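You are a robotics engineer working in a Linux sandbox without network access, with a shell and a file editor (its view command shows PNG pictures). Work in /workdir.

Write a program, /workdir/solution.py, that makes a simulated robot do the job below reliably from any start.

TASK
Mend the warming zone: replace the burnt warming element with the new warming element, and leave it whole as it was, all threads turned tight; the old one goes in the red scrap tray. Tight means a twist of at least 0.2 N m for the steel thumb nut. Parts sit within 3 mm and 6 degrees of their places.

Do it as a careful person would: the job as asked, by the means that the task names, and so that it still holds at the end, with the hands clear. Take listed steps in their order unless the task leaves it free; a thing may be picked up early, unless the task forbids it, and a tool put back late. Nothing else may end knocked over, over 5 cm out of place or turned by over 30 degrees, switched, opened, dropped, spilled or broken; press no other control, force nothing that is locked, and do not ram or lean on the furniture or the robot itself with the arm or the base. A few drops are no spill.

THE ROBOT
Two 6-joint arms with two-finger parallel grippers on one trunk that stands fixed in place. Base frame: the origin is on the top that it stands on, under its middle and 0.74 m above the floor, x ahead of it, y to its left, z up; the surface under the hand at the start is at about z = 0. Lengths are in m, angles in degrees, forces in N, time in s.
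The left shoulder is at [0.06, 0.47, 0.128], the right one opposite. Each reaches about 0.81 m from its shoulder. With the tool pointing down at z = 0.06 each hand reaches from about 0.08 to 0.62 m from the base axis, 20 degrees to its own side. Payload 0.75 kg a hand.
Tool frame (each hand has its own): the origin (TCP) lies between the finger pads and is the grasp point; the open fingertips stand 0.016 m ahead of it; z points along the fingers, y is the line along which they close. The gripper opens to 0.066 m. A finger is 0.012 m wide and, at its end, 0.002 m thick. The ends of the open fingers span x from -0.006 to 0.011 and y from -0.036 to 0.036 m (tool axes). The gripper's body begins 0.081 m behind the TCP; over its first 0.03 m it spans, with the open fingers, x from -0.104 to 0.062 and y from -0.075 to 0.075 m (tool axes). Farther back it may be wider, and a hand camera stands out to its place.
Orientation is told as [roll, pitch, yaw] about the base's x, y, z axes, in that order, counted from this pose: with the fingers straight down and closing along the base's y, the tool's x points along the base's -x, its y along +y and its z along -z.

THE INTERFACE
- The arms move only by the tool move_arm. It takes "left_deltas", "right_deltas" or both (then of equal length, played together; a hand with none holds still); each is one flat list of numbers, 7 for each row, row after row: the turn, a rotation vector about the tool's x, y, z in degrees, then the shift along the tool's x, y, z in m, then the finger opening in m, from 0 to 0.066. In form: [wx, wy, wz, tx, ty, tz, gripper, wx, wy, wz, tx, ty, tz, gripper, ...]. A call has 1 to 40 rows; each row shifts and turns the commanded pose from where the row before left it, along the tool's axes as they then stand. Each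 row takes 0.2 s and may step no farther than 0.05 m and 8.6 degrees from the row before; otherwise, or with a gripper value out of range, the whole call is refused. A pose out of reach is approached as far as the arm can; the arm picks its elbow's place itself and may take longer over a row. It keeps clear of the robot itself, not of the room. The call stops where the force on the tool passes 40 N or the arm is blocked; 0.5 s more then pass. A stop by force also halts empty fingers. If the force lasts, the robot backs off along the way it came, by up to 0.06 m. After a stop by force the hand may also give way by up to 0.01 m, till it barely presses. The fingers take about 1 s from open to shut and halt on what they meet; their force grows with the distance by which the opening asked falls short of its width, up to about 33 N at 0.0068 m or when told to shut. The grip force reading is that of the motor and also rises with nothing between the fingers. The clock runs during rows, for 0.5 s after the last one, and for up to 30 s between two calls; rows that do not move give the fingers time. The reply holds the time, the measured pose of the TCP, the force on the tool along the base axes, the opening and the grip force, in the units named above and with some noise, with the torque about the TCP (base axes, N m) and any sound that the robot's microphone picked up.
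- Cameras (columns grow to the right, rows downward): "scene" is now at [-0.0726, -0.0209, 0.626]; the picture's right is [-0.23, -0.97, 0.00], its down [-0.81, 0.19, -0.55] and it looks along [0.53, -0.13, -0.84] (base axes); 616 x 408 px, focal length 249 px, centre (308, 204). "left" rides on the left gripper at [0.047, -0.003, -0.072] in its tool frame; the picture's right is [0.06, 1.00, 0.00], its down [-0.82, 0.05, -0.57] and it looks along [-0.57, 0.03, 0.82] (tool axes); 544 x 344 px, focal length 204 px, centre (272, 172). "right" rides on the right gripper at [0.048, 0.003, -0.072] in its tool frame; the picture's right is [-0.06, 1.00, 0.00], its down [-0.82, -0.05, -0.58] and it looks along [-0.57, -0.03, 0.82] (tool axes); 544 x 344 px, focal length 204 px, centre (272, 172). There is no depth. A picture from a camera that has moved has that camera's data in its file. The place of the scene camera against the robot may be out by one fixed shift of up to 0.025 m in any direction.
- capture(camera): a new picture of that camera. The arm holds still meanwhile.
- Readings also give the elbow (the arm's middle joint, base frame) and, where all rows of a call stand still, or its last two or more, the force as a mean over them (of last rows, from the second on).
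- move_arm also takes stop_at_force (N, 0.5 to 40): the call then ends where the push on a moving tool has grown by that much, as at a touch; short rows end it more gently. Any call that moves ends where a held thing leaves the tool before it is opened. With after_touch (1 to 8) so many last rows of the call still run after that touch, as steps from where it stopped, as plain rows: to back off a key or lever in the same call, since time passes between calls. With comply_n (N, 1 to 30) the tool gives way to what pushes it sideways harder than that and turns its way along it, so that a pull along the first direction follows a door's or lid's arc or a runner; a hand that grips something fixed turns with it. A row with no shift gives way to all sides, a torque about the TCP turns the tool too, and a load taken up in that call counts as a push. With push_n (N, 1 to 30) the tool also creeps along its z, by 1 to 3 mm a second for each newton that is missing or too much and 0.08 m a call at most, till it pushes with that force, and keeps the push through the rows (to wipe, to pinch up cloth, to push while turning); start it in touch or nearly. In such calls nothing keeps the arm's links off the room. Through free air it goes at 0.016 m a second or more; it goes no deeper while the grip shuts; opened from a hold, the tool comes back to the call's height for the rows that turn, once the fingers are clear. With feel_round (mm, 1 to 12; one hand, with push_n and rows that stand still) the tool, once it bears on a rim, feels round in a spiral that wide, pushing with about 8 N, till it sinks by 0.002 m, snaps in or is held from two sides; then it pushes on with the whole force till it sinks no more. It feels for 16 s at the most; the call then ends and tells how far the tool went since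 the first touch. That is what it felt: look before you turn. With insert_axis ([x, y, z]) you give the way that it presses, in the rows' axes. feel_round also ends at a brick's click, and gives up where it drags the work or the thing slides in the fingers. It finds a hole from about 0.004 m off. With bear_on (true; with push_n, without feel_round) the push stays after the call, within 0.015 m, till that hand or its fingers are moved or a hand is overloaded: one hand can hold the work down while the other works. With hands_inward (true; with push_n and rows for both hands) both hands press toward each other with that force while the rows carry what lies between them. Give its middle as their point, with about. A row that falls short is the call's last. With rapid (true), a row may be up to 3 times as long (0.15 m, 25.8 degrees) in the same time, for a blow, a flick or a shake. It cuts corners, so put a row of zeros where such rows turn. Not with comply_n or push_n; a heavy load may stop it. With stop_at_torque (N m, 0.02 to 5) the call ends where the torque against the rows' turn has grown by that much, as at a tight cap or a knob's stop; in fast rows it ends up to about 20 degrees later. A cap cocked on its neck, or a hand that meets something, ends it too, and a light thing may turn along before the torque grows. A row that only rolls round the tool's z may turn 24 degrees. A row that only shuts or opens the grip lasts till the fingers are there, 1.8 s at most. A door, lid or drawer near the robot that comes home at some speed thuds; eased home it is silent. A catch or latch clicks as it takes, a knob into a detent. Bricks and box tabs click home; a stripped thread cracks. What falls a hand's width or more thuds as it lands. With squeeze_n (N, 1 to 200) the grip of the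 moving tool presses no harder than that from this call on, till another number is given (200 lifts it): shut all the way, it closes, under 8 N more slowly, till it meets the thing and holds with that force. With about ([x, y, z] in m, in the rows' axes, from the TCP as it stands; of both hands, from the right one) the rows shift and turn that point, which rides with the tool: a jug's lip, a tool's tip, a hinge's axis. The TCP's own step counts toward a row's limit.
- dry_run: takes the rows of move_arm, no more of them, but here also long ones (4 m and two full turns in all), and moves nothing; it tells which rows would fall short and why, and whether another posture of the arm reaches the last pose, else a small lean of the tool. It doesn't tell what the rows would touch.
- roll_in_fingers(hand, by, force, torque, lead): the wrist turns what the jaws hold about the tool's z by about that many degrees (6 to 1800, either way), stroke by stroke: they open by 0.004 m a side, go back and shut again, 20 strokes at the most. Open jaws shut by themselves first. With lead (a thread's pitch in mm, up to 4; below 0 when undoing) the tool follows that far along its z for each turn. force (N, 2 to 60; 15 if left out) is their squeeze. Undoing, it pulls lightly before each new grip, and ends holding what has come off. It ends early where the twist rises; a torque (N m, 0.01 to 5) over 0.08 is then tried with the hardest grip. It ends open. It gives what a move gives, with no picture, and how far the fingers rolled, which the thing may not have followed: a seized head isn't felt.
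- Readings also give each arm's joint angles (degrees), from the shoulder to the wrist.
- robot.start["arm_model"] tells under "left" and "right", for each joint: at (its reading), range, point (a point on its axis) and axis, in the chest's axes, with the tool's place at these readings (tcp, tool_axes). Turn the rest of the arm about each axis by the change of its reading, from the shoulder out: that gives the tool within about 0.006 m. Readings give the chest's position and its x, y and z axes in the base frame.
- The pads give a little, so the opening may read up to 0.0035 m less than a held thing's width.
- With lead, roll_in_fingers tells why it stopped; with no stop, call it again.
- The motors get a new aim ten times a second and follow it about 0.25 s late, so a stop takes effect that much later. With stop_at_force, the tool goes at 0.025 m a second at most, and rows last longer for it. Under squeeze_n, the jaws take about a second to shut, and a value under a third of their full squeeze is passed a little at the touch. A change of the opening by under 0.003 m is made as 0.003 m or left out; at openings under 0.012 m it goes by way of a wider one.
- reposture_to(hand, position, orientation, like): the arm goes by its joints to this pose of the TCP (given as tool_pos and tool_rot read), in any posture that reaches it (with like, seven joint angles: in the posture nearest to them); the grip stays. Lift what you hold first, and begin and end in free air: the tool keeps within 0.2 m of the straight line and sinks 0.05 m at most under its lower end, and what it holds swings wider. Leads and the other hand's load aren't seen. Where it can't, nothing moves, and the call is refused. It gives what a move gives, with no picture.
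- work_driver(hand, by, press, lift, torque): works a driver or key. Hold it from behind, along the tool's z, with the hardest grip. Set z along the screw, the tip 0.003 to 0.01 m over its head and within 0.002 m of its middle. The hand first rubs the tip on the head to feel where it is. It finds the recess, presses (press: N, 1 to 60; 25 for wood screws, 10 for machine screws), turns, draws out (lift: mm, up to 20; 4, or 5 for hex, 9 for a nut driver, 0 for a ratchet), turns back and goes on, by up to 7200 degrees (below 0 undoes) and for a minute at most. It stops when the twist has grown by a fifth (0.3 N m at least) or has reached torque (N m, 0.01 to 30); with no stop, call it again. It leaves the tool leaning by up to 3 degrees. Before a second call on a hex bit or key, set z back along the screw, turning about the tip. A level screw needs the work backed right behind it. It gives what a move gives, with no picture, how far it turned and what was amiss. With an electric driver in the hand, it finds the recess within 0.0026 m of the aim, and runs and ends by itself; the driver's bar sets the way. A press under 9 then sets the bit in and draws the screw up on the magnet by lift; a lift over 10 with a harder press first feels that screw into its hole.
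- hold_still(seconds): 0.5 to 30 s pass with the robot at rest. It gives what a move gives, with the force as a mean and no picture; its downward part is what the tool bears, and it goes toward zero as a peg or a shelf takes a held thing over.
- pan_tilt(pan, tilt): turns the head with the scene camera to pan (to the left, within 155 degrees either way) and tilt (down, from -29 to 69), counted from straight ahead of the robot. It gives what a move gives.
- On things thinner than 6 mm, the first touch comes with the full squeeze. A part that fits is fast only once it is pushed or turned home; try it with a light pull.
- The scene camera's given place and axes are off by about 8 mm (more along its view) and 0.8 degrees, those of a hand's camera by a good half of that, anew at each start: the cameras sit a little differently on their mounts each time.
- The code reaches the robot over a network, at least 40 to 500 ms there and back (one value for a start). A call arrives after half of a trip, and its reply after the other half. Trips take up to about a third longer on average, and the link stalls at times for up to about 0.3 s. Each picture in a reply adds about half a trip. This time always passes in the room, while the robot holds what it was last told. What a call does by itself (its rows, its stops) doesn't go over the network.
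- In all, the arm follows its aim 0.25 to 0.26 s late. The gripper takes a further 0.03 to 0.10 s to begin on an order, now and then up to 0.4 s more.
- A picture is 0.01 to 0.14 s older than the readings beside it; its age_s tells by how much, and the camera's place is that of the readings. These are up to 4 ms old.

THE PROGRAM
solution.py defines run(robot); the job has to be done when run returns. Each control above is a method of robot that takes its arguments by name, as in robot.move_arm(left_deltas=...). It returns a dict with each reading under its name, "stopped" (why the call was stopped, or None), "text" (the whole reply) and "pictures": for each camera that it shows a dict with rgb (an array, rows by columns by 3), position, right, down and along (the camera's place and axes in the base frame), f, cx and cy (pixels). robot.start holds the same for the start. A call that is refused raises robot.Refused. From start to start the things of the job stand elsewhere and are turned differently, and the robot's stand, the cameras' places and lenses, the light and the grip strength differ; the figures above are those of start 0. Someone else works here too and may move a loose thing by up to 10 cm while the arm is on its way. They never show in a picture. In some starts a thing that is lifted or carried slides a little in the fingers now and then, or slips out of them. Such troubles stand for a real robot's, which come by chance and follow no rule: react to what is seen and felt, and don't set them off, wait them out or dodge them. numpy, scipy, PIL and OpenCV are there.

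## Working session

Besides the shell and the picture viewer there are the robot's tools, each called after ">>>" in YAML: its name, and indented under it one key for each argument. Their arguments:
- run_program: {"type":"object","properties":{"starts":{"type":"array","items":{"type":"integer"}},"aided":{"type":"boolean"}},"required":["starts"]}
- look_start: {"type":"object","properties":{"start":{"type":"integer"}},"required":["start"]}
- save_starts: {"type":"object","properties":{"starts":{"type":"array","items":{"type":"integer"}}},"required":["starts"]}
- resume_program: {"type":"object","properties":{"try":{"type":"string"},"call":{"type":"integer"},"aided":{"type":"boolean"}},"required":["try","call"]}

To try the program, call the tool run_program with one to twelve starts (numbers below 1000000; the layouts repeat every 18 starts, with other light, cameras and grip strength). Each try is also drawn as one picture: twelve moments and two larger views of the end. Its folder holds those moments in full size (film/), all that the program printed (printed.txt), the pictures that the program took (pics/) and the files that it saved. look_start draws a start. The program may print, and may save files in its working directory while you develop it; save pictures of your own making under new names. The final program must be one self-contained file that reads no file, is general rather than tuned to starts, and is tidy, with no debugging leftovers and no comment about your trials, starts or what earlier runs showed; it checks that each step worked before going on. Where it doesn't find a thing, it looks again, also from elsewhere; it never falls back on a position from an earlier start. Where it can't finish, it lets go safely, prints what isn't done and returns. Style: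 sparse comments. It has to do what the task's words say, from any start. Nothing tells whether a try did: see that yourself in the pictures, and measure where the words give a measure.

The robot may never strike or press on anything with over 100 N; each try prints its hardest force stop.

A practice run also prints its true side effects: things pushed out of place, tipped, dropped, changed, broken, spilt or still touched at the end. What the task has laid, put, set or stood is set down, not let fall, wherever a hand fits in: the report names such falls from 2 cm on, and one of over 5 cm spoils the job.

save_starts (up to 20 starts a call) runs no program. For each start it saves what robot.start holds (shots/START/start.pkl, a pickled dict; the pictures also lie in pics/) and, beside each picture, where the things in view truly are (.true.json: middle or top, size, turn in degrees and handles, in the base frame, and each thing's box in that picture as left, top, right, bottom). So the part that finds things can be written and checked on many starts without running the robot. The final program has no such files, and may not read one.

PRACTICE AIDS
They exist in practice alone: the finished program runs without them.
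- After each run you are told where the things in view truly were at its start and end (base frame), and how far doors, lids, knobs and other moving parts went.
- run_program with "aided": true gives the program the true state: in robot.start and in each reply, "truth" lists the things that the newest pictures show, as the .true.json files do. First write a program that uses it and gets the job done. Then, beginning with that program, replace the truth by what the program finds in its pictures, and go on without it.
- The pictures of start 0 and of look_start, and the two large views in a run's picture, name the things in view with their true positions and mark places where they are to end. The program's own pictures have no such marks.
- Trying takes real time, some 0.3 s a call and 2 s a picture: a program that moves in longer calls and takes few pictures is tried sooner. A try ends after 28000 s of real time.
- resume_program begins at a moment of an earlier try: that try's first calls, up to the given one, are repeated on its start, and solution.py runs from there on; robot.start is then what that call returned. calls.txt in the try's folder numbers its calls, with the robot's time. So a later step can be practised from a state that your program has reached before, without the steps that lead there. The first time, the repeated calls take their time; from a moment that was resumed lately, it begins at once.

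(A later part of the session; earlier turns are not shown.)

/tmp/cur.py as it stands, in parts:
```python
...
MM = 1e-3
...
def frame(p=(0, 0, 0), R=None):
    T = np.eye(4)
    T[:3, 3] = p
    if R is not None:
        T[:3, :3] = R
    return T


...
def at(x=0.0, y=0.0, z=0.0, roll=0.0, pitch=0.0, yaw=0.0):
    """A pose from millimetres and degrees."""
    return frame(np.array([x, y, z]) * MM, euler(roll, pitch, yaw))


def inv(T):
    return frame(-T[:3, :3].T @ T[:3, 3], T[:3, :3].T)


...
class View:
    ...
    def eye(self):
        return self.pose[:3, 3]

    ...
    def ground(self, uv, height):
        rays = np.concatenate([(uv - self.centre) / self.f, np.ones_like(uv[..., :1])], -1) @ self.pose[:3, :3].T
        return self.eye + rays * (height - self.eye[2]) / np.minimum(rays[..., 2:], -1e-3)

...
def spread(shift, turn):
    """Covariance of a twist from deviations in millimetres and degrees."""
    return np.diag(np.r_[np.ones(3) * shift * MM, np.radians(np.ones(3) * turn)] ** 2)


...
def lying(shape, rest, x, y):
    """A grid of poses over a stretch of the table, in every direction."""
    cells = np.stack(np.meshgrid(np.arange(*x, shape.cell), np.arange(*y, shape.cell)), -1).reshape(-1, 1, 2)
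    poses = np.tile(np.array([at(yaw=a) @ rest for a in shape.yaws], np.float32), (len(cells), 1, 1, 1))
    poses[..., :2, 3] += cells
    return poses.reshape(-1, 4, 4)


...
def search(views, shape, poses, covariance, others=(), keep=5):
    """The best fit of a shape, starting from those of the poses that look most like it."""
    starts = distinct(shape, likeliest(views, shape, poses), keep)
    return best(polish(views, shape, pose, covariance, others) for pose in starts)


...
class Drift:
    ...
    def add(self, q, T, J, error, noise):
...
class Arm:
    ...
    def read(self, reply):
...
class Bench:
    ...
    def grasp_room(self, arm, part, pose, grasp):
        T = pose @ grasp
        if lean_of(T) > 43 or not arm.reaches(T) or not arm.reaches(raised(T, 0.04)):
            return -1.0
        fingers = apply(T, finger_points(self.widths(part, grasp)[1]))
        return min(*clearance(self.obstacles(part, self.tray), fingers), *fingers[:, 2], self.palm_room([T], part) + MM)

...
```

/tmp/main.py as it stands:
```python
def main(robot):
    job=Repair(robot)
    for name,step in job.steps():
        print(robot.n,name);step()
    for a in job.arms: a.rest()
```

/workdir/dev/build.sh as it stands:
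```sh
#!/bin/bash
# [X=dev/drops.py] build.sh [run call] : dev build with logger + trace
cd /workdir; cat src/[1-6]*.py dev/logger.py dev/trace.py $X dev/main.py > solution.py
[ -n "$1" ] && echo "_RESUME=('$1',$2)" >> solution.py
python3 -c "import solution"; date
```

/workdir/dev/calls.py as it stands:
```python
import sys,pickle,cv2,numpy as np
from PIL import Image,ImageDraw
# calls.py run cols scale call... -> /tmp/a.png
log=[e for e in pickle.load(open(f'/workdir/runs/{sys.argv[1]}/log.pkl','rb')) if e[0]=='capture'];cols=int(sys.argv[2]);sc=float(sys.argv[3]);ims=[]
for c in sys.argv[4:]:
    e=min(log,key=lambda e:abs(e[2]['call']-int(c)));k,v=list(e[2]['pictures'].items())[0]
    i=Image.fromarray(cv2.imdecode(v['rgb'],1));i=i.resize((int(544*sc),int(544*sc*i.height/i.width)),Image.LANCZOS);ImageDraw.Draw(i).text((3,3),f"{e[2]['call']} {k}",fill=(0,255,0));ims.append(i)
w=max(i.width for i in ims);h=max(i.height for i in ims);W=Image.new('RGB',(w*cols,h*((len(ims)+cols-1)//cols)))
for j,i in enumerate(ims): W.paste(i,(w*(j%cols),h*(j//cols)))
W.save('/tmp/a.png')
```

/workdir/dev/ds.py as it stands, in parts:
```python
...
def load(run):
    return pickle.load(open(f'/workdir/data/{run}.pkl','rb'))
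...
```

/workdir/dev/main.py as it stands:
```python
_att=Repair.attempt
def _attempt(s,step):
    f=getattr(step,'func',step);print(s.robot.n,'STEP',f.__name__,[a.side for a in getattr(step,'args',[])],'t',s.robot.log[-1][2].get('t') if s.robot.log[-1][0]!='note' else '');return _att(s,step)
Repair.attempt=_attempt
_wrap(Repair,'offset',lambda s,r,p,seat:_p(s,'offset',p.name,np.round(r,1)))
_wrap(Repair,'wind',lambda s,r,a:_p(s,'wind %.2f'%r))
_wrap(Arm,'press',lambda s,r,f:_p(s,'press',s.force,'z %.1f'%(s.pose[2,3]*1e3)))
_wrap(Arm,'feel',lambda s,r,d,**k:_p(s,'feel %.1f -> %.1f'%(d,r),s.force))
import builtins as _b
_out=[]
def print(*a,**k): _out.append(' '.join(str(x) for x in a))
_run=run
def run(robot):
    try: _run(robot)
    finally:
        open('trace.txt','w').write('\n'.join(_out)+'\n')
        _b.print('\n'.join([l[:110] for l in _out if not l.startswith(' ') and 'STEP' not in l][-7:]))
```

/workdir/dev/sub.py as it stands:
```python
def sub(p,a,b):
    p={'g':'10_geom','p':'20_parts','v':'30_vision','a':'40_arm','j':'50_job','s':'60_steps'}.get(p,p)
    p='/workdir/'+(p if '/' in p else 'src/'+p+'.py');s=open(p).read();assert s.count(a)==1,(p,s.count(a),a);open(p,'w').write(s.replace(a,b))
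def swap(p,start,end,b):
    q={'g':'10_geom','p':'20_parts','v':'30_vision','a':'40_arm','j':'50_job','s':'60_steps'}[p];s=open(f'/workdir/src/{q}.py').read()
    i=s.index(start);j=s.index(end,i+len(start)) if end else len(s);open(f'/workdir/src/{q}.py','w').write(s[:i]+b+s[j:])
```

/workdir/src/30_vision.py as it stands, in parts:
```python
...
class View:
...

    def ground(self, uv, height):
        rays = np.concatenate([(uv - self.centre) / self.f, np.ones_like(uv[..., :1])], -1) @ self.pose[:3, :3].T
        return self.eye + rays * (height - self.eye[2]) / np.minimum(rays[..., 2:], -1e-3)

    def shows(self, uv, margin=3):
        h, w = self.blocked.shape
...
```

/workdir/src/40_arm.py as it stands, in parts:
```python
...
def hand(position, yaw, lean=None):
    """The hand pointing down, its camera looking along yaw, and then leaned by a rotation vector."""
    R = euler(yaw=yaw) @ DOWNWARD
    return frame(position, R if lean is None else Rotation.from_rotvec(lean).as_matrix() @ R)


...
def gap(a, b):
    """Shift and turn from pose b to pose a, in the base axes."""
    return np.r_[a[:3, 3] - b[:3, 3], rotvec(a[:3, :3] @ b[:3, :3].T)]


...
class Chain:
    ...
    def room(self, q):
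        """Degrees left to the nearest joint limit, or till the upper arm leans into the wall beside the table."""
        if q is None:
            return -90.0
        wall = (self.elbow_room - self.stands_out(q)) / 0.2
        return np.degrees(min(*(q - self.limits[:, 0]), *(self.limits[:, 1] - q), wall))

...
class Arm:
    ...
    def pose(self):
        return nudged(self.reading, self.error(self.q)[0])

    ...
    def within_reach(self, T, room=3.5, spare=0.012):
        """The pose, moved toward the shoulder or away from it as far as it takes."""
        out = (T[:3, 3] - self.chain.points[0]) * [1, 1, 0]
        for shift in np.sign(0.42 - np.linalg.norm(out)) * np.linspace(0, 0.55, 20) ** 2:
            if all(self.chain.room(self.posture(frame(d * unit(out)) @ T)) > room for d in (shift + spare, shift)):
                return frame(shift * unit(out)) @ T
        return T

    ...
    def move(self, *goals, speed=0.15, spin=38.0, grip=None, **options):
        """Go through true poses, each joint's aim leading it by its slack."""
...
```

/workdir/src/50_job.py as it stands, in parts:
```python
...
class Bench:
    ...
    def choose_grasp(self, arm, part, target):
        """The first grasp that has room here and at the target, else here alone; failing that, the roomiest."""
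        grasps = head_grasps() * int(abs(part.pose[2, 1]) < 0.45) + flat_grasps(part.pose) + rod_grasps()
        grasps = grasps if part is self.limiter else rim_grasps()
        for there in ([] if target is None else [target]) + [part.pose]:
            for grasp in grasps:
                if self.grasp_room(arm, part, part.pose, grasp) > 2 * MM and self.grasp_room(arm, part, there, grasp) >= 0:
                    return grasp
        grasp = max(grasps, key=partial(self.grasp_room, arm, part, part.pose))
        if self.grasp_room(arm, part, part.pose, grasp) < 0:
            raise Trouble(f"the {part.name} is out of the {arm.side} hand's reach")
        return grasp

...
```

```bash
cd /workdir; awk 'length>120{print FILENAME": "FNR": "$0}' src/*.py; cat src/[1-6]*.py > /tmp/cur.py; python3 -m pyflakes /tmp/cur.py 2>&1 | head; python3 - <<'EOF'
import ast,re
s=open('/tmp/cur.py').read();t=ast.parse(s);names=set()
for n in ast.walk(t):
    if isinstance(n,(ast.FunctionDef,ast.ClassDef)): names.add(n.name)
    elif isinstance(n,ast.Name) and isinstance(n.ctx,ast.Store): names.add(n.id)
    elif isinstance(n,ast.Attribute) and isinstance(n.ctx,ast.Store): names.add(n.attr)
    elif isinstance(n,ast.alias): names.add(n.asname or n.name)
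    elif isinstance(n,ast.arg): names.add(n.arg)
print([n for n in names if len(re.findall(r'\b'+re.escape(n)+r'\b',s))<2])
loads={n.attr for n in ast.walk(t) if isinstance(n,ast.Attribute) and isinstance(n.ctx,ast.Load)}
print([n.attr for n in ast.walk(t) if isinstance(n,ast.Attribute) and isinstance(n.ctx,ast.Store) and n.attr not in loads])
for f in ast.walk(t):
    if isinstance(f,ast.FunctionDef):
        L={n.id for n in ast.walk(f) if isinstance(n,ast.Name) and isinstance(n.ctx,ast.Load)}
        S={n.id for n in ast.walk(f) if isinstance(n,ast.Name) and isinstance(n.ctx,ast.Store)}|{a.arg for a in f.args.args}
        if S-L-{'_','self'}: print(f.name,S-L-{'_','self'})
EOF
```

```text
src/30_vision.py: 40:                       "light": np.maximum(blue, 4.2) / 0.4, "pale": np.maximum(green + np.minimum(red, blue), 8.6) / 0.6}
src/50_job.py: 140:             arm.move(arm.within_reach(self.board @ hand(np.array([x, y * arm.sign, z]) * MM, yaw * arm.sign), spare=0.025))
src/50_job.py: 146:                     self.board = frame(gap(arm.pose, self.board @ inv(fit.pose) @ arm.pose)[:3] * [1, 1, 0]) @ self.board
src/50_job.py: 192:                 yield search(views, shape, lying(shape, at(z=z, pitch=90), x, y), spread(4, [10, 2, 2]), others, keep=12)
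src/50_job.py: 296:                 if self.grasp_room(arm, part, part.pose, grasp) > 2 * MM and self.grasp_room(arm, part, there, grasp) >= 0:
python3.13: No module named pyflakes
['ground']
[]
```

```bash
cd /workdir && grep -l "\.ground(" dev/*.py; python3 - <<'EOF'
exec(open('dev/sub.py').read())
sub('v','''                      "light": np.maximum(blue, 4.2) / 0.4, "pale": np.maximum(green + np.minimum(red, blue), 8.6) / 0.6}
''','''                      "light": np.maximum(blue, 4.2) / 0.4,
                      "pale": np.maximum(green + np.minimum(red, blue), 8.6) / 0.6}
''')
sub('v','''    def ground(self, uv, height):
        rays = np.concatenate([(uv - self.centre) / self.f, np.ones_like(uv[..., :1])], -1) @ self.pose[:3, :3].T
        return self.eye + rays * (height - self.eye[2]) / np.minimum(rays[..., 2:], -1e-3)

''','')
sub('j','''            arm.move(arm.within_reach(self.board @ hand(np.array([x, y * arm.sign, z]) * MM, yaw * arm.sign), spare=0.025))
''','''            goal = self.board @ hand(np.array([x, y * arm.sign, z]) * MM, yaw * arm.sign)
            arm.move(arm.within_reach(goal, spare=0.025))
''')
sub('j','''                    self.board = frame(gap(arm.pose, self.board @ inv(fit.pose) @ arm.pose)[:3] * [1, 1, 0]) @ self.board
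''','''                    shift = gap(arm.pose, self.board @ inv(fit.pose) @ arm.pose)[:3]
                    self.board = frame(shift * [1, 1, 0]) @ self.board
''')
sub('j','''                yield search(views, shape, lying(shape, at(z=z, pitch=90), x, y), spread(4, [10, 2, 2]), others, keep=12)
''','''                on_end = lying(shape, at(z=z, pitch=90), x, y)
                yield search(views, shape, on_end, spread(4, [10, 2, 2]), others, keep=12)
''')
sub('j','''        for there in ([] if target is None else [target]) + [part.pose]:
            for grasp in grasps:
                if self.grasp_room(arm, part, part.pose, grasp) > 2 * MM and self.grasp_room(arm, part, there, grasp) >= 0:
                    return grasp
        grasp = max(grasps, key=partial(self.grasp_room, arm, part, part.pose))
        if self.grasp_room(arm, part, part.pose, grasp) < 0:
''','''        room = partial(self.grasp_room, arm, part)
        for there in ([] if target is None else [target]) + [part.pose]:
            for grasp in grasps:
                if room(part.pose, grasp) > 2 * MM and room(there, grasp) >= 0:
                    return grasp
        grasp = max(grasps, key=partial(room, part.pose))
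        if room(part.pose, grasp) < 0:
''')
EOF
mkdir -p snap/028 && cp src/*.py snap/028/; X=dev/drops.py dev/build.sh
```

```text
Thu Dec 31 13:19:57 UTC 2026
```

>>> run_program:
  starts: [27,28,29,30,31,32]
  aided: true

```text
start 27: the program ran to its end; ended at 778 s after 502 calls; force stops 0; side effects: none; picture: runs/028_start27/film.png
truly, at the start (base frame, m): new warming element middle [0.254, 0.294, 0.015], turned 147.0 degrees; hold-down clamp middle [0.283, 0.097, 0.049], turned -90.0 degrees; hold-down clamp middle [0.283, -0.066, 0.049], turned 90.0 degrees; heat limiter middle [0.299, 0.015, 0.041], turned -90.0 degrees; steel thumb nut middle [0.283, 0.11, 0.062], turned -90.0 degrees; steel thumb nut middle [0.283, -0.08, 0.062], turned -90.0 degrees; burnt warming element middle [0.275, 0.015, 0.029], turned -90.0 degrees; red scrap tray top [0.214, -0.257, 0.004], turned -99.0 degrees; red scrap tray middle [0.214, -0.257, 0.015], turned -99.0 degrees; warming zone leaflet middle [0.547, 0.006, 0.133], turned -95.0 degrees
truly, at the end (base frame, m): new warming element middle [0.275, 0.016, 0.029], turned -90.0 degrees; hold-down clamp middle [0.297, 0.109, 0.053], turned 0.0 degrees; hold-down clamp middle [0.296, -0.08, 0.053], turned 0.0 degrees; heat limiter middle [0.132, 0.131, 0.019], turned -67.0 degrees; steel thumb nut middle [0.283, 0.11, 0.067], turned 134.0 degrees; steel thumb nut middle [0.283, -0.08, 0.067], turned 124.0 degrees; burnt warming element middle [0.217, -0.261, 0.019], turned -54.0 degrees; red scrap tray top [0.213, -0.257, 0.004], turned -99.0 degrees; red scrap tray middle [0.213, -0.257, 0.015], turned -99.0 degrees; white burner switch middle [0.333, -0.559, 0.026], turned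 -84.0 degrees; white burner switch middle [0.238, -0.56, 0.026], turned -97.0 degrees; red pilot light middle [0.413, -0.613, 0.018], turned 90.0 degrees; brown burner switch middle [0.333, -0.645, 0.026], turned -93.0 degrees; lamp holder middle [0.413, -0.635, 0.01], turned -90.0 degrees; brown burner switch middle [0.238, -0.645, 0.026], turned -86.0 degrees; warming zone leaflet middle [0.547, 0.006, 0.133], turned -95.0 degrees
Trouble: the left hand was stopped: out of reach.
Trouble: the left hand was stopped: out of reach.
Trouble: the left hand was stopped: out of reach.
Trouble: the left hand was stopped: out of reach.
Trouble: the left hand was stopped: out of reach.
Trouble: the left hand was stopped: out of reach.
Not done: plugging in the limiter; putting back the left clamp; tightening the left nut; putting back the righ

start 28: the program ran to its end; ended at 774 s after 317 calls; force stops 0; side effects: none; picture: runs/028_start28/film.png
truly, at the start (base frame, m): new warming element middle [0.214, 0.239, 0.015], turned -103.0 degrees; hold-down clamp middle [0.283, 0.097, 0.049], turned -90.0 degrees; hold-down clamp middle [0.283, -0.066, 0.049], turned 90.0 degrees; heat limiter middle [0.299, 0.015, 0.041], turned -90.0 degrees; steel thumb nut middle [0.283, 0.11, 0.062], turned -90.0 degrees; steel thumb nut middle [0.283, -0.08, 0.062], turned -90.0 degrees; burnt warming element middle [0.275, 0.015, 0.029], turned -90.0 degrees; red scrap tray top [0.261, -0.259, 0.004], turned -85.0 degrees; red scrap tray middle [0.261, -0.259, 0.015], turned -85.0 degrees; warming zone leaflet middle [0.589, -0.022, 0.133], turned -94.0 degrees
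truly, at the end (base frame, m): new warming element middle [0.214, 0.239, 0.015], turned -103.0 degrees; hold-down clamp middle [0.296, 0.11, 0.053], turned -2.0 degrees; hold-down clamp middle [0.296, -0.081, 0.053], turned 0.0 degrees; heat limiter middle [0.284, 0.088, 0.03], turned 87.0 degrees; steel thumb nut middle [0.283, 0.11, 0.067], turned 122.0 degrees; steel thumb nut middle [0.283, -0.08, 0.067], turned 125.0 degrees; burnt warming element middle [0.275, 0.015, 0.029], turned -90.0 degrees; red scrap tray top [0.261, -0.259, 0.004], turned -85.0 degrees; red scrap tray middle [0.261, -0.259, 0.015], turned -85.0 degrees; white burner switch middle [0.333, -0.559, 0.026], turned -84.0 degrees; white burner switch middle [0.238, -0.56, 0.026], turned -97.0 degrees; red pilot light middle [0.413, -0.613, 0.018], turned 90.0 degrees; brown burner switch middle [0.333, -0.645, 0.026], turned -93.0 degrees; lamp holder middle [0.413, -0.635, 0.01], turned -90.0 degrees; brown burner switch middle [0.238, -0.645, 0.026], turned -86.0 degrees; warming zone leaflet middle [0.589, -0.022, 0.133], turned -94.0 degrees
Trouble: the limiter isn't where it was.
Trouble: the limiter isn't where it was.
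Trouble: the limiter isn't where it was.
Trouble: the limiter isn't where it was.
Trouble: the limiter isn't where it was.
Trouble: the limiter isn't where it was.
Not done: taking out the limiter; scrapping the burnt element; fitting the new element; plugging in the limite

start 29: the program ran to its end; ended at 911 s after 566 calls; force stops 0; side effects: none; picture: runs/028_start29/film.png
truly, at the start (base frame, m): new warming element middle [0.303, 0.349, 0.015], turned -151.0 degrees; hold-down clamp middle [0.333, 0.147, 0.049], turned -90.0 degrees; hold-down clamp middle [0.333, -0.016, 0.049], turned 90.0 degrees; heat limiter middle [0.349, 0.065, 0.041], turned -90.0 degrees; steel thumb nut middle [0.333, 0.16, 0.062], turned -90.0 degrees; steel thumb nut middle [0.333, -0.03, 0.062], turned -90.0 degrees; burnt warming element middle [0.325, 0.065, 0.029], turned -90.0 degrees; red scrap tray top [0.262, -0.268, 0.004], turned -90.0 degrees; red scrap tray middle [0.262, -0.268, 0.015], turned -90.0 degrees; warming zone leaflet middle [0.583, 0.093, 0.133], turned -101.0 degrees
truly, at the end (base frame, m): new warming element middle [0.325, 0.066, 0.029], turned -90.0 degrees; hold-down clamp middle [0.347, 0.161, 0.053], turned 1.0 degrees; hold-down clamp middle [0.347, -0.031, 0.053], turned 1.0 degrees; heat limiter middle [0.349, 0.065, 0.041], turned -90.0 degrees; steel thumb nut middle [0.333, 0.16, 0.067], turned 130.0 degrees; steel thumb nut middle [0.333, -0.03, 0.067], turned 131.0 degrees; burnt warming element middle [0.263, -0.269, 0.019], turned -46.0 degrees; red scrap tray top [0.262, -0.268, 0.004], turned -90.0 degrees; red scrap tray middle [0.262, -0.268, 0.015], turned -90.0 degrees; white burner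 switch middle [0.383, -0.509, 0.026], turned -84.0 degrees; white burner switch middle [0.288, -0.51, 0.026], turned -97.0 degrees; red pilot light middle [0.463, -0.563, 0.018], turned 90.0 degrees; brown burner switch middle [0.383, -0.595, 0.026], turned -93.0 degrees; brown burner switch middle [0.288, -0.595, 0.026], turned -86.0 degrees; lamp holder middle [0.463, -0.585, 0.01], turned -90.0 degrees; orange pilot light middle [0.463, -0.607, 0.018], turned 90.0 degrees
Trouble: the limiter has left the fingers.
Trouble: the burnt element has left the fingers.
Trouble: the new element has left the fingers.
Trouble: the limiter has left the fingers.
Trouble: the limiter has left the fingers.
The warming zone is mended.

start 30: the program ran to its end; ended at 939 s after 650 calls; force stops 0; side effects: none; picture: runs/028_start30/film.png
truly, at the start (base frame, m): new warming element middle [0.189, 0.311, 0.015], turned -150.0 degrees; hold-down clamp middle [0.283, 0.097, 0.049], turned -90.0 degrees; hold-down clamp middle [0.283, -0.066, 0.049], turned 90.0 degrees; heat limiter middle [0.299, 0.015, 0.041], turned -90.0 degrees; steel thumb nut middle [0.283, 0.11, 0.062], turned -90.0 degrees; steel thumb nut middle [0.283, -0.08, 0.062], turned -90.0 degrees; burnt warming element middle [0.275, 0.015, 0.029], turned -90.0 degrees; red scrap tray top [0.252, -0.333, 0.004], turned -66.0 degrees; warming zone leaflet middle [0.519, 0.134, 0.133], turned -86.0 degrees; red scrap tray middle [0.252, -0.333, 0.015], turned -66.0 degrees
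truly, at the end (base frame, m): new warming element middle [0.275, 0.014, 0.029], turned -90.0 degrees; hold-down clamp middle [0.297, 0.111, 0.053], turned 1.0 degrees; hold-down clamp middle [0.296, -0.081, 0.053], turned -1.0 degrees; heat limiter middle [0.299, 0.014, 0.041], turned -89.0 degrees; steel thumb nut middle [0.283, 0.11, 0.067], turned 137.0 degrees; steel thumb nut middle [0.283, -0.08, 0.067], turned 127.0 degrees; burnt warming element middle [0.252, -0.342, 0.019], turned -110.0 degrees; red scrap tray top [0.252, -0.333, 0.004], turned -66.0 degrees; red scrap tray middle [0.252, -0.333, 0.015], turned -66.0 degrees; white burner switch middle [0.333, -0.559, 0.026], turned -84.0 degrees; warming zone leaflet middle [0.519, 0.134, 0.133], turned -86.0 degrees; white burner switch middle [0.238, -0.56, 0.026], turned -97.0 degrees; red pilot light middle [0.413, -0.613, 0.018], turned 90.0 degrees; brown burner switch middle [0.333, -0.645, 0.026], turned -93.0 degrees; lamp holder middle [0.413, -0.635, 0.01], turned -90.0 degrees; brown burner switch middle [0.238, -0.645, 0.026], turned -86.0 degrees
Trouble: the limiter has left the fingers.
Trouble: the burnt element has left the fingers.
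Trouble: the new element has left the fingers.
Trouble: the limiter has left the fingers.
Trouble: the limiter has left the fingers.
The warming zone is mended.

start 31: the program ran to its end; ended at 1238 s after 717 calls; force stops 0; side effects: none; picture: runs/028_start31/film.png
truly, at the start (base frame, m): new warming element middle [0.15, 0.268, 0.015], turned 21.0 degrees; hold-down clamp middle [0.283, 0.096, 0.049], turned -90.0 degrees; hold-down clamp middle [0.283, -0.066, 0.049], turned 90.0 degrees; heat limiter middle [0.299, 0.015, 0.041], turned -90.0 degrees; steel thumb nut middle [0.283, 0.11, 0.062], turned -90.0 degrees; steel thumb nut middle [0.283, -0.08, 0.062], turned -90.0 degrees; burnt warming element middle [0.275, 0.015, 0.029], turned -90.0 degrees; red scrap tray top [0.353, -0.31, 0.004], turned -82.0 degrees; red scrap tray middle [0.353, -0.31, 0.015], turned -82.0 degrees; warming zone leaflet middle [0.595, 0.045, 0.133], turned -80.0 degrees
truly, at the end (base frame, m): new warming element middle [0.275, 0.016, 0.029], turned -90.0 degrees; hold-down clamp middle [0.296, 0.112, 0.053], turned 7.0 degrees; hold-down clamp middle [0.296, -0.08, 0.053], turned 0.0 degrees; heat limiter middle [0.299, 0.015, 0.041], turned -90.0 degrees; steel thumb nut middle [0.283, 0.11, 0.067], turned 169.0 degrees; steel thumb nut middle [0.283, -0.08, 0.067], turned 124.0 degrees; burnt warming element middle [0.349, -0.316, 0.019], turned -127.0 degrees; red scrap tray top [0.353, -0.311, 0.004], turned -82.0 degrees; red scrap tray middle [0.353, -0.311, 0.015], turned -82.0 degrees; white burner switch middle [0.332, -0.56, 0.026], turned -84.0 degrees; white burner switch middle [0.237, -0.561, 0.026], turned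 -97.0 degrees; red pilot light middle [0.413, -0.613, 0.018], turned 90.0 degrees; lamp holder middle [0.413, -0.635, 0.01], turned -90.0 degrees; brown burner switch middle [0.332, -0.645, 0.026], turned -93.0 degrees; brown burner switch middle [0.237, -0.645, 0.026], turned -86.0 degrees; warming zone leaflet middle [0.595, 0.045, 0.133], turned -80.0 degrees
Trouble: the limiter has left the fingers.
Trouble: the fingers don't get round the limiter.
Trouble: something is in the way of the left hand.
Trouble: there is no free way for the limiter.
Trouble: there is no free way for the limiter.
Trouble: there is no free way for the limiter.
The warming zone is mended.

start 32: the program ran to its end; ended at 567 s after 356 calls; force stops 0; side effects: none; picture: runs/028_start32/film.png
truly, at the start (base frame, m): new warming element middle [0.343, 0.346, 0.015], turned -18.0 degrees; hold-down clamp middle [0.333, 0.147, 0.049], turned -90.0 degrees; hold-down clamp middle [0.333, -0.016, 0.049], turned 90.0 degrees; heat limiter middle [0.349, 0.065, 0.041], turned -90.0 degrees; steel thumb nut middle [0.333, 0.16, 0.062], turned -90.0 degrees; steel thumb nut middle [0.333, -0.03, 0.062], turned -90.0 degrees; burnt warming element middle [0.325, 0.065, 0.029], turned -90.0 degrees; red scrap tray top [0.197, -0.243, 0.004], turned -117.0 degrees; warming zone leaflet middle [0.585, -0.039, 0.133], turned -81.0 degrees; red scrap tray middle [0.197, -0.243, 0.015], turned -117.0 degrees
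truly, at the end (base frame, m): new warming element middle [0.343, 0.346, 0.015], turned -18.0 degrees; hold-down clamp middle [0.347, 0.16, 0.053], turned 0.0 degrees; hold-down clamp middle [0.346, -0.031, 0.053], turned -1.0 degrees; heat limiter middle [0.343, 0.119, 0.064], turned 99.0 degrees; steel thumb nut middle [0.333, 0.16, 0.066], turned 174.0 degrees; steel thumb nut middle [0.333, -0.03, 0.067], turned 127.0 degrees; burnt warming element middle [0.325, 0.065, 0.029], turned -90.0 degrees; red scrap tray top [0.197, -0.243, 0.004], turned -117.0 degrees; red scrap tray middle [0.197, -0.243, 0.015], turned -117.0 degrees; white burner switch middle [0.383, -0.509, 0.026], turned -84.0 degrees; white burner switch middle [0.288, -0.51, 0.026], turned -97.0 degrees; red pilot light middle [0.463, -0.563, 0.018], turned 90.0 degrees; brown burner switch middle [0.383, -0.595, 0.026], turned -93.0 degrees; brown burner switch middle [0.288, -0.595, 0.026], turned -86.0 degrees; lamp holder middle [0.463, -0.585, 0.01], turned -90.0 degrees; orange pilot light middle [0.463, -0.607, 0.018], turned 90.0 degrees
Trouble: something is in the way of the left hand.
Trouble: something is in the way of the left hand.
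Trouble: something is in the way of the left hand.
Trouble: something is in the way of the left hand.
Trouble: something is in the way of the left hand.
Trouble: something is in the way of the left hand.
Not done: taking out the limiter; scrapping the burnt element; fitting the new element; plugging in the limite
```

```bash
cd /workdir; for s in 27 28 32; do echo == $s; n=$(grep -n DROP runs/028_start$s/trace.txt | tail -1 | cut -d: -f1); tail -n +$n runs/028_start$s/trace.txt | cut -c1-130 | grep -v "hold\|press\|route\|offset" | head -22; done;  echo == 31;  n=$(grep -n DROP runs/028_start31/trace.txt | tail -1 | cut -d: -f1); tail -n +$n runs/028_start31/trace.txt | cut -c1-130 | grep -v "press\|route\|offset" | head -42
```

```text
== 27
   434 DROP limiter 5 of 14 roll 0
Trouble: the limiter has left the fingers.
   445 seek 2 limiter 0.78+0.82 w0.59 err [ 0.1 -0.6  0.5] yaw -90 tilt 91/90
   445 grasp left lean 50/41 0.0207 room 0.007
Trouble: the left hand was stopped: out of reach.
   451 seek 2 limiter 0.76+0.83 w0.63 err [ 1.1 -0.6 -0.5] yaw -90 tilt 91/90
   451 grasp left lean 50/41 0.0207 room 0.007
Trouble: the left hand was stopped: out of reach.
   457 seek 2 limiter 0.73+0.85 w0.46 err [ 1.1 -0.7 -0.5] yaw -90 tilt 91/90
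   457 grasp left lean 50/41 0.0207 room 0.007
Trouble: the left hand was stopped: out of reach.
   463 seek 2 limiter 0.76+0.81 w0.61 err [ 0.4 -1.2 -0.2] yaw -90 tilt 89/90
   463 grasp left lean 50/39 0.0207 room 0.008
Trouble: the left hand was stopped: out of reach.
   472 seek 2 limiter 0.79+0.81 w0.61 err [ 0.1 -1.   0.5] yaw -90 tilt 90/90
   472 grasp left lean 50/40 0.0207 room 0.008
Trouble: the left hand was stopped: out of reach.
   481 seek 2 limiter 0.77+0.87 w0.54 err [ 0.8 -0.8  0.1] yaw -90 tilt 90/90
   481 grasp left lean 50/40 0.0207 room 0.007
Trouble: the left hand was stopped: out of reach.
   487 seek 2 limiter 0.77+0.86 w0.56 err [ 1.1 -0.5 -0.2] yaw -90 tilt 90/90
   487 grasp left lean 50/40 0.0207 room 0.007
== 28
   203 DROP limiter 1 of 15 roll 0
Trouble: the limiter has left the fingers.
   213 seek 2 limiter NO 0.97 err [ 14.6 -72.   63.2] yaw -177 tilt 1/180
   215 seek 1 limiter 0.86+0.73 w0.85 err [  9.6   1.8 -26.6] yaw 179 tilt 7/180
   219 seek 2 limiter 0.76+0.45 w0.60 err [-0.1  0.9  0.8] yaw 178 tilt 177/180
   219 grasp left lean 150/33 0.0207 room 0.006
   222 track limiter 0.69+-0.14 w0.51 err [-0.1  0.  -0.1] yaw 180 tilt 178/180
Trouble: the limiter isn't where it was.
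   232 seek 2 limiter 0.77+0.47 w0.70 err [ 0.4 -0.1 -0.2] yaw 180 tilt 179/180
   232 grasp left lean 140/39 0.0207 room 0.005
   235 track limiter 0.64+-0.06 w0.50 err [-0.   0.2  0.2] yaw -180 tilt 180/180
Trouble: the limiter isn't where it was.
   244 seek 2 limiter 0.79+0.46 w0.74 err [ 0.3 -0.  -0.3] yaw 180 tilt 178/180
   244 grasp left lean 140/38 0.0207 room 0.006
Trouble: the limiter isn't where it was.
   254 seek 2 limiter 0.73+0.37 w0.71 err [0.1 0.7 1.9] yaw 179 tilt 178/180
   254 grasp left lean 140/41 0.0207 room 0.005
   257 track limiter 0.65+0.06 w0.45 err [0.1 1.4 2.2] yaw 180 tilt 178/180
Trouble: the limiter isn't where it was.
   266 seek 2 limiter 0.74+0.34 w0.71 err [0.  0.4 1.1] yaw 179 tilt 179/180
   266 grasp left lean 140/41 0.0207 room 0.005
Trouble: the limiter isn't where it was.
== 32
   208 DROP limiter 1 of 13 roll 0
Trouble: the limiter has left the fingers.
   218 seek 2 limiter 0.88+0.78 w0.86 err [-0.1 -0.   0.7] yaw 180 tilt 152/152
   222 seek 2 limiter 0.86+0.74 w0.79 err [ 0.5 -0.   1.8] yaw 180 tilt 151/152
   222 grasp left lean 150/41 0.003 room 0.006
   226 track limiter 0.81+0.75 w0.72 err [0.4 1.1 2.4] yaw 179 tilt 151/152
   229 track limiter 0.75+0.78 w0.67 err [1.2 1.6 2.7] yaw 178 tilt 150/152
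Trouble: something is in the way of the left hand.
   237 seek 2 limiter 0.86+0.78 w0.83 err [0.2 0.1 0.7] yaw 180 tilt 152/152
   237 grasp left lean 150/40 0.003 room 0.005
   241 track limiter 0.85+0.73 w0.80 err [0.3 0.8 1.9] yaw 179 tilt 151/152
   244 track limiter 0.72+0.76 w0.59 err [1.1 1.3 2.1] yaw 178 tilt 150/152
Trouble: something is in the way of the left hand.
   252 seek 2 limiter 0.87+0.76 w0.85 err [0.3 0.1 0.5] yaw 180 tilt 152/152
   252 grasp left lean 150/40 0.003 room 0.005
   256 track limiter 0.85+0.77 w0.80 err [0.5 0.7 1.6] yaw 179 tilt 151/152
   259 track limiter 0.78+0.74 w0.71 err [1.  1.5 2.8] yaw 178 tilt 150/152
Trouble: something is in the way of the left hand.
   268 seek 2 limiter 0.77+0.75 w0.69 err [-0.1  0.1  0.5] yaw 180 tilt 153/152
   268 grasp left lean 150/41 0.003 room 0.005
   271 track limiter 0.86+0.73 w0.78 err [0.2 0.8 1.9] yaw 179 tilt 151/152
   275 track limiter 0.77+0.77 w0.68 err [0.8 1.2 2.2] yaw 179 tilt 151/152
== 31
   449 DROP limiter 13 of 20 roll 17
Trouble: the limiter has left the fingers.
   459 seek 2 limiter 0.72+0.70 w0.60 err [-2.5 -3.1 -6.7] yaw -177 tilt 176/180
   463 seek 2 limiter 0.79+0.87 w0.73 err [ 0.1 -0.5  0.1] yaw -180 tilt 180/180
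   463 grasp left lean 150/30 0.0207 room 0.005
   467 track limiter 0.88+0.83 w0.79 err [-0.8 -0.9 -0.7] yaw -180 tilt 179/180
   471 track limiter 0.74+0.87 w0.56 err [-2.  -1.  -4.2] yaw -179 tilt 176/180
   478 track limiter 0.71+0.78 w0.59 err [-1.5 -1.4 -4.9] yaw -179 tilt 176/180
Trouble: the fingers don't get round the limiter.
   491 seek 2 limiter 0.77+0.76 w0.77 err [ 0.9 -0.2 -1.1] yaw -180 tilt 179/180
   491 grasp left lean 150/31 0.0207 room 0.002
   495 track limiter 0.86+0.83 w0.78 err [-0.6 -0.8 -0.7] yaw -180 tilt 180/180
   497 track limiter 0.74+0.86 w0.57 err [-1.9 -1.2 -4.2] yaw -179 tilt 175/180
Trouble: something is in the way of the left hand.
   508 seek 2 limiter 0.81+0.69 w0.76 err [ 1.6 -0.4 -2.3] yaw -180 tilt 175/180
   508 grasp left lean 160/25 0.0207 room 0.004
   512 track limiter 0.75+0.89 w0.55 err [-2.2 -1.6 -5.8] yaw -179 tilt 174/180
   514 track limiter 0.74+0.83 w0.65 err [-1.6 -1.6 -5.2] yaw -179 tilt 175/180
   520 track limiter 0.76+0.70 w0.65 err [-0.7 -0.9 -4. ] yaw -179 tilt 174/180
   527 hold [ 0. -0.  0.  0.  0.  0.] err [-0.2 -0.1 -2.5] yaw 180 tilt 178/180
   531 hold [-0.1 -0.1  0.3  0.1  0.3  0.4] err [-0.4 -0.4 -3.4] yaw -180 tilt 178/180
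   534 hold [-0.4  0.1 -0.8 -0.5  1.5  0.3] err [ 0.7 -0.4 -0.2] yaw 165 tilt 115/116
   537 hold [-0.1 -0.  -1.1 -0.6  1.5  0.5] err [ 0.4 -1.2  0.6] yaw 165 tilt 114/114
   540 hold [-0.2  0.  -1.  -0.2  1.6  0.7] err [ 0.3 -1.3  0.2] yaw 163 tilt 114/114
   544 feel -22.0 -> -6.5 [-1.5  1.3 10.1]
   552 seek 2 limiter 0.83+0.86 w0.65 err [ 1.1 -0.1  0.6] yaw 91 tilt 89/90
   552 grasp left lean 50/39 0.0207 room 0.016
   556 track limiter 0.78+0.81 w0.57 err [ 0.5  0.  -1.8] yaw 91 tilt 89/90
   559 track limiter 0.80+0.32 w0.48 err [-0.  -0.4 -1.7] yaw 91 tilt 90/90
   563 track limiter 0.82+0.36 w0.57 err [ 0.4 -0.6 -0.9] yaw 90 tilt 90/90
   570 hold [ 0.  0. -0.  0.  0.  0.] err [-0.2 -0.1 -0.6] yaw 91 tilt 89/90
   573 hold [-0.3  0.2  0.7  0.8 -0.1  0.5] err [-0.3 -0.6 -2.9] yaw 117 tilt 89/90
   576 hold [-0.2  0.4  0.5  0.9 -0.1  0.5] err [ 1.7 -1.  -0.1] yaw 3 tilt 12/13
   579 hold [-0.1  0.3 -0.   1.   0.1  0.5] err [ 1.4 -1.  -0.2] yaw 2 tilt 12/13
   584 hold [-0.2  0.3  0.5  0.8  0.   0.3] err [ 1.4 -0.6 -0.5] yaw 3 tilt 13/13
   589 feel -22.0 -> -9.5 [-2.   6.  16.7]
   597 seek 2 limiter 0.85+0.87 w0.84 err [0.8 0.7 3.4] yaw 1 tilt 7/8
   597 grasp left lean 0/7 0.0367 room 0.009
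   601 track limiter 0.92+0.66 w0.86 err [ 0.  -0.   1.1] yaw 0 tilt 7/8
   605 track limiter 0.88+0.60 w0.85 err [ 0.2 -0.7  0.6] yaw 0 tilt 7/8
   612 track limiter 0.82+0.37 w0.83 err [-0.3 -0.3  0.9] yaw 0 tilt 7/8
   619 hold [ 0.  0. -0.  0.  0.  0.] err [-1.   0.   1.2] yaw 0 tilt 7/8
```

```bash
cd /workdir && cat > dev/where.py <<'EOF'
import pickle,sys,numpy as np
log=[e for e in pickle.load(open(f'/workdir/runs/{sys.argv[1]}/log.pkl','rb')) if e[0]!='note']
for e in log[int(sys.argv[3]):int(sys.argv[4])+1]:
    r=e[2];s='right' if 'right_deltas' in e[1] else 'left'
    print(r.get('call'),e[0],r.get(s+'_tool_pos'),r.get(s+'_tool_rot'),r.get(s+'_gripper_width'),r.get(s+'_force'),[(t['centre'],t['yaw'],t['tilt']) for t in r.get('truth',[]) if sys.argv[2] in t['name'] and 'centre' in t],[l[55:] for l in r['text'].split('\n') if 'out of' in l])
EOF
python3 dev/where.py 028_start28 limiter 200 208; python3 dev/where.py 028_start32 limiter 206 212; python3 dev/where.py 028_start32 limiter 229 232;  python3 dev/where.py 028_start27 limiter 444 448; python3 dev/calls.py 028_start28 2 1 217 219 222 225; cp /tmp/a.png /tmp/b.png;  python3 dev/calls.py 028_start32 2 1 220 222 226 229
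```

```text
200 move_arm [0.3686, 0.0148, 0.0623] [2.8, -1.8, 0.8] 0.0367 [-1.6, 1.7, -3.1] [([0.298, 0.016, 0.05], -90.0, 0)] []
201 capture None None None None [([0.298, 0.016, 0.05], -90.0, 0)] []
202 move_arm [0.3681, 0.0154, 0.081] [3.0, -1.7, 0.9] 0.0367 [-0.3, 1.2, -3.8] [([0.298, 0.017, 0.069], -90.0, 1)] []
203 capture None None None None [([0.298, 0.017, 0.069], -90.0, 1)] []
204 move_arm [0.3682, 0.0149, 0.0856] [2.6, -1.6, 0.9] 0.049 [-1.5, 1.4, -2.4] [([0.292, 0.039, 0.047], -98.0, 59)] []
205 move_arm [0.3685, 0.0145, 0.1054] [2.6, -1.6, 1.0] 0.049 [-2.4, 2.2, -3.6] [([0.284, 0.088, 0.029], 87.0, 180)] []
206 move_arm [0.3689, 0.0146, 0.1074] [2.6, -1.8, 1.0] 0.0 [-0.4, 2.9, -3.6] [([0.284, 0.088, 0.03], 87.0, 180)] []
207 move_arm [0.3694, 0.0139, 0.1078] [2.4, -1.9, 1.0] 0.0 [-3.7, 4.2, -1.8] [([0.284, 0.088, 0.03], 87.0, 180)] []
208 move_arm [0.3695, 0.0138, 0.1078] [2.3, -1.9, 1.0] 0.0119 [2.3, -2.2, 0.9] [([0.284, 0.088, 0.03], 87.0, 180)] []
206 capture None None None None [([0.349, 0.065, 0.048], -90.0, 0)] []
207 move_arm [0.4175, 0.0636, 0.0837] [2.2, -1.3, -1.4] 0.0369 [-1.4, 1.4, -3.2] [([0.347, 0.065, 0.069], -90.0, 1)] []
208 capture None None None None [([0.347, 0.065, 0.069], -90.0, 1)] []
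209 move_arm [0.4185, 0.0639, 0.0861] [2.2, -1.7, -1.4] 0.0489 [-0.4, 0.4, -3.2] [([0.343, 0.08, 0.047], -92.0, 59)] []
210 move_arm [0.4193, 0.0623, 0.1086] [2.0, -1.9, -1.5] 0.0489 [-0.1, 0.7, -3.3] [([0.343, 0.119, 0.064], 99.0, 152)] []
211 move_arm [0.4194, 0.0619, 0.1093] [1.9, -2.0, -1.6] 0.0 [4.6, -4.2, -1.4] [([0.343, 0.119, 0.064], 99.0, 152)] []
212 move_arm [0.4195, 0.0623, 0.1079] [2.0, -2.0, -1.6] 0.0 [-3.3, 4.6, -2.3] [([0.343, 0.119, 0.064], 99.0, 152)] []
229 capture None None None None [([0.343, 0.119, 0.064], 99.0, 152)] []
230 move_arm [0.3399, 0.1222, 0.0785] [-31.5, 27.9, 6.7] 0.0244 [6.3, -0.9, 12.5] [([0.343, 0.119, 0.064], 99.0, 152)] []
231 move_arm [0.34, 0.1219, 0.0786] [-31.5, 28.0, 6.8] 0.025 [1.0, -1.3, -0.7] [([0.343, 0.119, 0.064], 99.0, 152)] []
232 move_arm [0.348, 0.1365, 0.0958] [-31.2, 27.9, 7.1] 0.0255 [-1.5, 0.2, -4.2] [([0.343, 0.119, 0.064], 99.0, 152)] []
444 move_arm [0.1562, 0.0907, 0.1687] [-0.1, -1.1, -21.7] 0.066 [0.1, -0.2, 2.4] [([0.132, 0.131, 0.019], -67.0, 90)] []
445 capture None None None None [([0.132, 0.131, 0.019], -67.0, 90)] []
446 move_arm [0.1119, 0.0454, 0.1272] [-0.4, -41.2, 24.1] 0.04 [1.0, 6.2, -1.2] [([0.132, 0.131, 0.019], -67.0, 90)] []
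447 move_arm [0.112, 0.0448, 0.1219] [-0.7, -41.2, 24.4] 0.04 [-0.5, -1.3, 2.0] [([0.132, 0.131, 0.019], -67.0, 90)] ["n: row 1 (row 1: the arm would meet the robot's body; short by 0.012 m and 0.0 degrees)"]
448 move_arm [0.1639, 0.096, 0.1942] [0.6, -0.1, -94.4] 0.066 [1.3, -6.4, 0.0] [([0.132, 0.131, 0.019], -67.0, 90)] []
```

View /tmp/b.png

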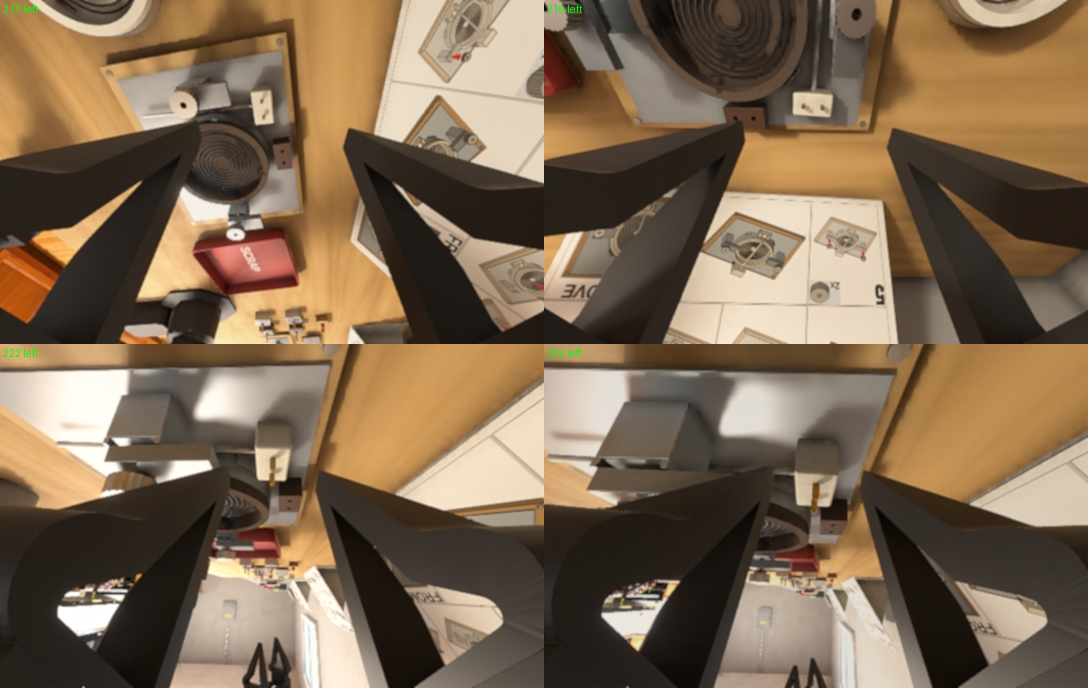

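View /tmp/a.png

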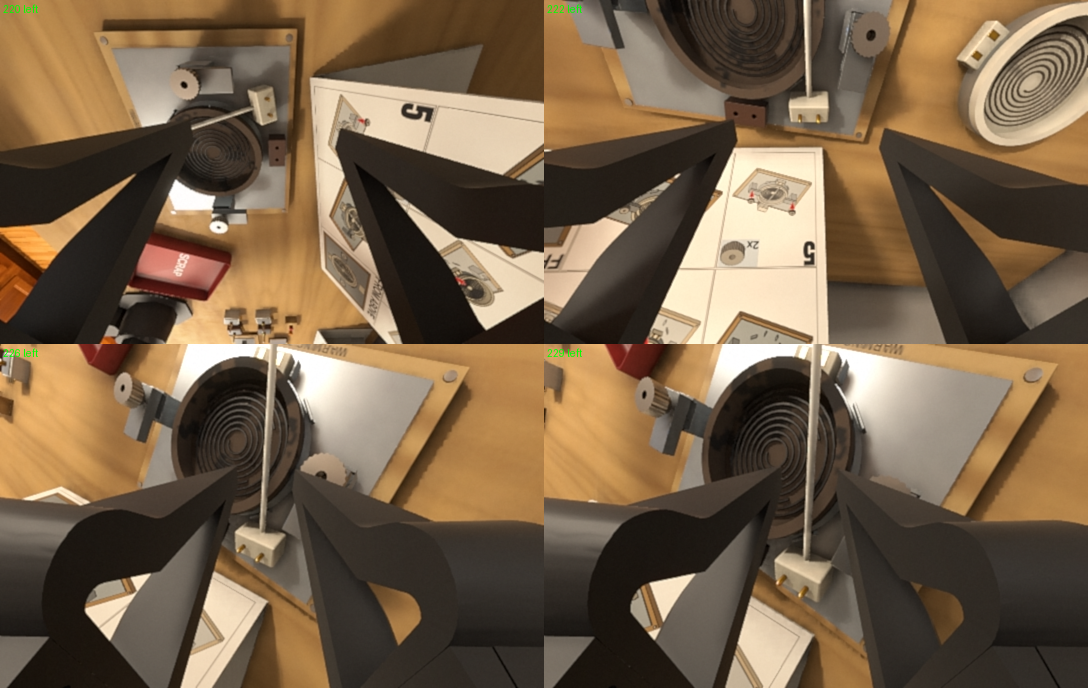

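```bash
cd /workdir && n=$(grep -n "619 hold" runs/028_start31/trace.txt | tail -1 | cut -d: -f1); tail -n +$n runs/028_start31/trace.txt | cut -c1-130 | grep -v "press\|track\|hold" | head -24; python3 dev/where.py 028_start31 limiter 472 484 | cut -c1-120; python3 dev/where.py 028_start31 limiter 617 619; python3 dev/calls.py 028_start31 2 1 463 478 597 619; cat dev/rerun.py
```

```text
   619 offset limiter [281.3 -24.7   7.3 125.9]
Trouble: there is no free way for the limiter.
   620 feel -31.7 -> -0.2 [-0.7  3.7 18.7]
   628 seek 2 limiter 0.82+0.89 w0.81 err [ 1.2 -1.7  0.2] yaw 0 tilt 8/8
   628 grasp left lean 0/8 0.0367 room 0.014
   644 offset limiter [280.5 -24.9   8.  125. ]
Trouble: there is no free way for the limiter.
   644 offset limiter [280.5 -24.9   8.  125. ]
Trouble: there is no free way for the limiter.
   645 feel -32.0 -> -0.3 [-1.1 -0.4 14.9]
   653 seek 2 limiter 0.82+0.86 w0.81 err [ 0.5 -0.3  0.2] yaw 0 tilt 9/8
   653 grasp left lean 0/9 0.0367 room 0.013
   672 offset limiter [279.2 -24.3   7.8 124.6]
   672 route n 18 z 0.066 to [0.36 0.01 0.03] 0
   695 offset limiter [ 0.8 11.1  0.9  0. ]
   702 feel -13.1 -> -10.8 [ 4.2 -5.7 10.6]
   703 offset limiter [0.5 0.6 0.5 0.2]
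   703 offset limiter [0.5 0.6 0.5 0.2]
   706 left heard: snap
   708 offset limiter [ 0.3 -0.4  0.7  0.1]
   716 seek 2 limiter 0.87+0.61 w0.66 err [ 0.3 -0.2 -1.1] yaw -0 tilt 1/0
   716 offset limiter [ 0.4 -0.8  0.5  0.2]
716 STEP clamp ['left'] t 
716 STEP tighten ['left'] t 
472 move_arm [0.1743, 0.0089, 0.0423] [-4.3, 36.1, 25.8] 0.04 [1.6, -3.2, 2.6] [([0.12, 0.071, 0.016], 25.0, 180)] []
473 move_arm [0.1742, 0.01, 0.0414] [-4.2, 35.9, 25.6] 0.04 [1.7, -5.5, 3.0] [([0.12, 0.071, 0.016], 25.0, 180)] []
474 move_arm [0.1745, 0.0095, 0.0419] [-4.3, 36.1, 25.8] 0.04 [0.9, -8.2, 5.0] [([0.12, 0.071, 0.016], 25.0, 180)] []
475 move_arm [0.1656, 0.0029, 0.0297] [-4.5, 36.0, 26.5] 0.0392 [0.1, 0.8, 18.3] [([0.12, 0.071, 0.016], 25.0, 180)] []
476 move_arm [0.1657, 0.0027, 0.0294] [-4.7, 35.9, 26.5] 0.0392 [1.0, 1.6, 19.0] [([0.12, 0.071, 0.016], 25.0, 180)] []
477 move_arm [0.1642, 0.0045, 0.0281] [-4.5, 35.5, 25.7] 0.0403 [1.8, -5.6, 20.9] [([0.12, 0.071, 0.016], 25.0, 180)] []
478 capture None None None None [([0.12, 0.071, 0.016], 25.0, 180)] []
479 move_arm [0.1661, 0.002, 0.029] [-5.5, 35.7, 26.2] 0.04 [0.0, -3.1, 22.1] [([0.12, 0.071, 0.016], 25.0, 180)] []
480 move_arm [0.166, 0.0023, 0.0287] [-5.5, 35.6, 26.1] 0.04 [-0.5, -6.1, 20.9] [([0.12, 0.071, 0.016], 25.0, 180)] []
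481 move_arm [0.1659, 0.0024, 0.0285] [-5.5, 35.5, 26.0] 0.0403 [-0.5, -6.8, 22.8] [([0.12, 0.071, 0.016], 25.0, 180)] [
482 move_arm [0.1649, 0.0037, 0.0278] [-5.3, 35.3, 25.5] 0.0407 [0.1, -6.8, 23.7] [([0.12, 0.071, 0.016], 25.0, 180)] []
483 move_arm [0.1648, 0.0038, 0.0277] [-5.3, 35.3, 25.5] 0.0407 [-1.0, -4.8, 24.4] [([0.12, 0.071, 0.016], 25.0, 180)] [
484 move_arm [0.1648, 0.0036, 0.0277] [-5.3, 35.3, 25.6] 0.0403 [-0.7, -4.0, 28.6] [([0.12, 0.071, 0.016], 25.0, 180)] [
617 move_arm [0.0942, 0.1034, 0.0368] [2.7, -11.9, -123.4] 0.0559 [0.5, -2.5, -1.9] [([0.144, 0.169, 0.006], 144.0, 8)] []
618 move_arm [0.0944, 0.1041, 0.0368] [2.6, -11.7, -123.3] 0.037 [0.5, -2.5, 0.5] [([0.145, 0.17, 0.006], 144.0, 8)] []
619 capture None None None None [([0.145, 0.17, 0.006], 144.0, 8)] []
# replays a run's own solution offline and collects the hand views with believed poses
import sys,pickle,io,contextlib
def rerun(run,hook=None,upto=10**9):
    src=open(f'/workdir/runs/{run}/solution.py').read()
    log=[e for e in pickle.load(open(f'/workdir/runs/{run}/log.pkl','rb')) if e[0]!='note']
    G={'__name__':'x'};exec(src,G);G['_RESUME']=(run,min(upto,len(log)-1));del log;views=[]
    old=G['Arm'].picture
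    def pic(self,*a,**k):
        v=old(self,*a,**k);v.call=self.robot.n;v.side=self.side;v.mount=self.mount;v.width=self.width;v.truth=self.robot.log[-1][2].get('truth');views.extend([] if hook else [v]);return v
    G['Arm'].picture=pic
    class F:
        start=None;Refused=KeyError
        def __getattr__(s,n):
            def g(**k): raise StopIteration
            return g
    if hook: hook(G)
    with contextlib.redirect_stdout(io.StringIO()):
        try: G['main'](G['Logged'](F()))
        except Exception as e: sys.stderr.write(repr(e)+"\n")
    return views
if __name__=='__main__':
    vs=rerun(sys.argv[1]);pickle.dump([{k:x for k,x in v.__dict__.items() if k!="tints"} for v in vs],open(f'/tmp/views_{sys.argv[1]}.pkl','wb'));print([(v.call,v.side[0]) for v in vs])
```

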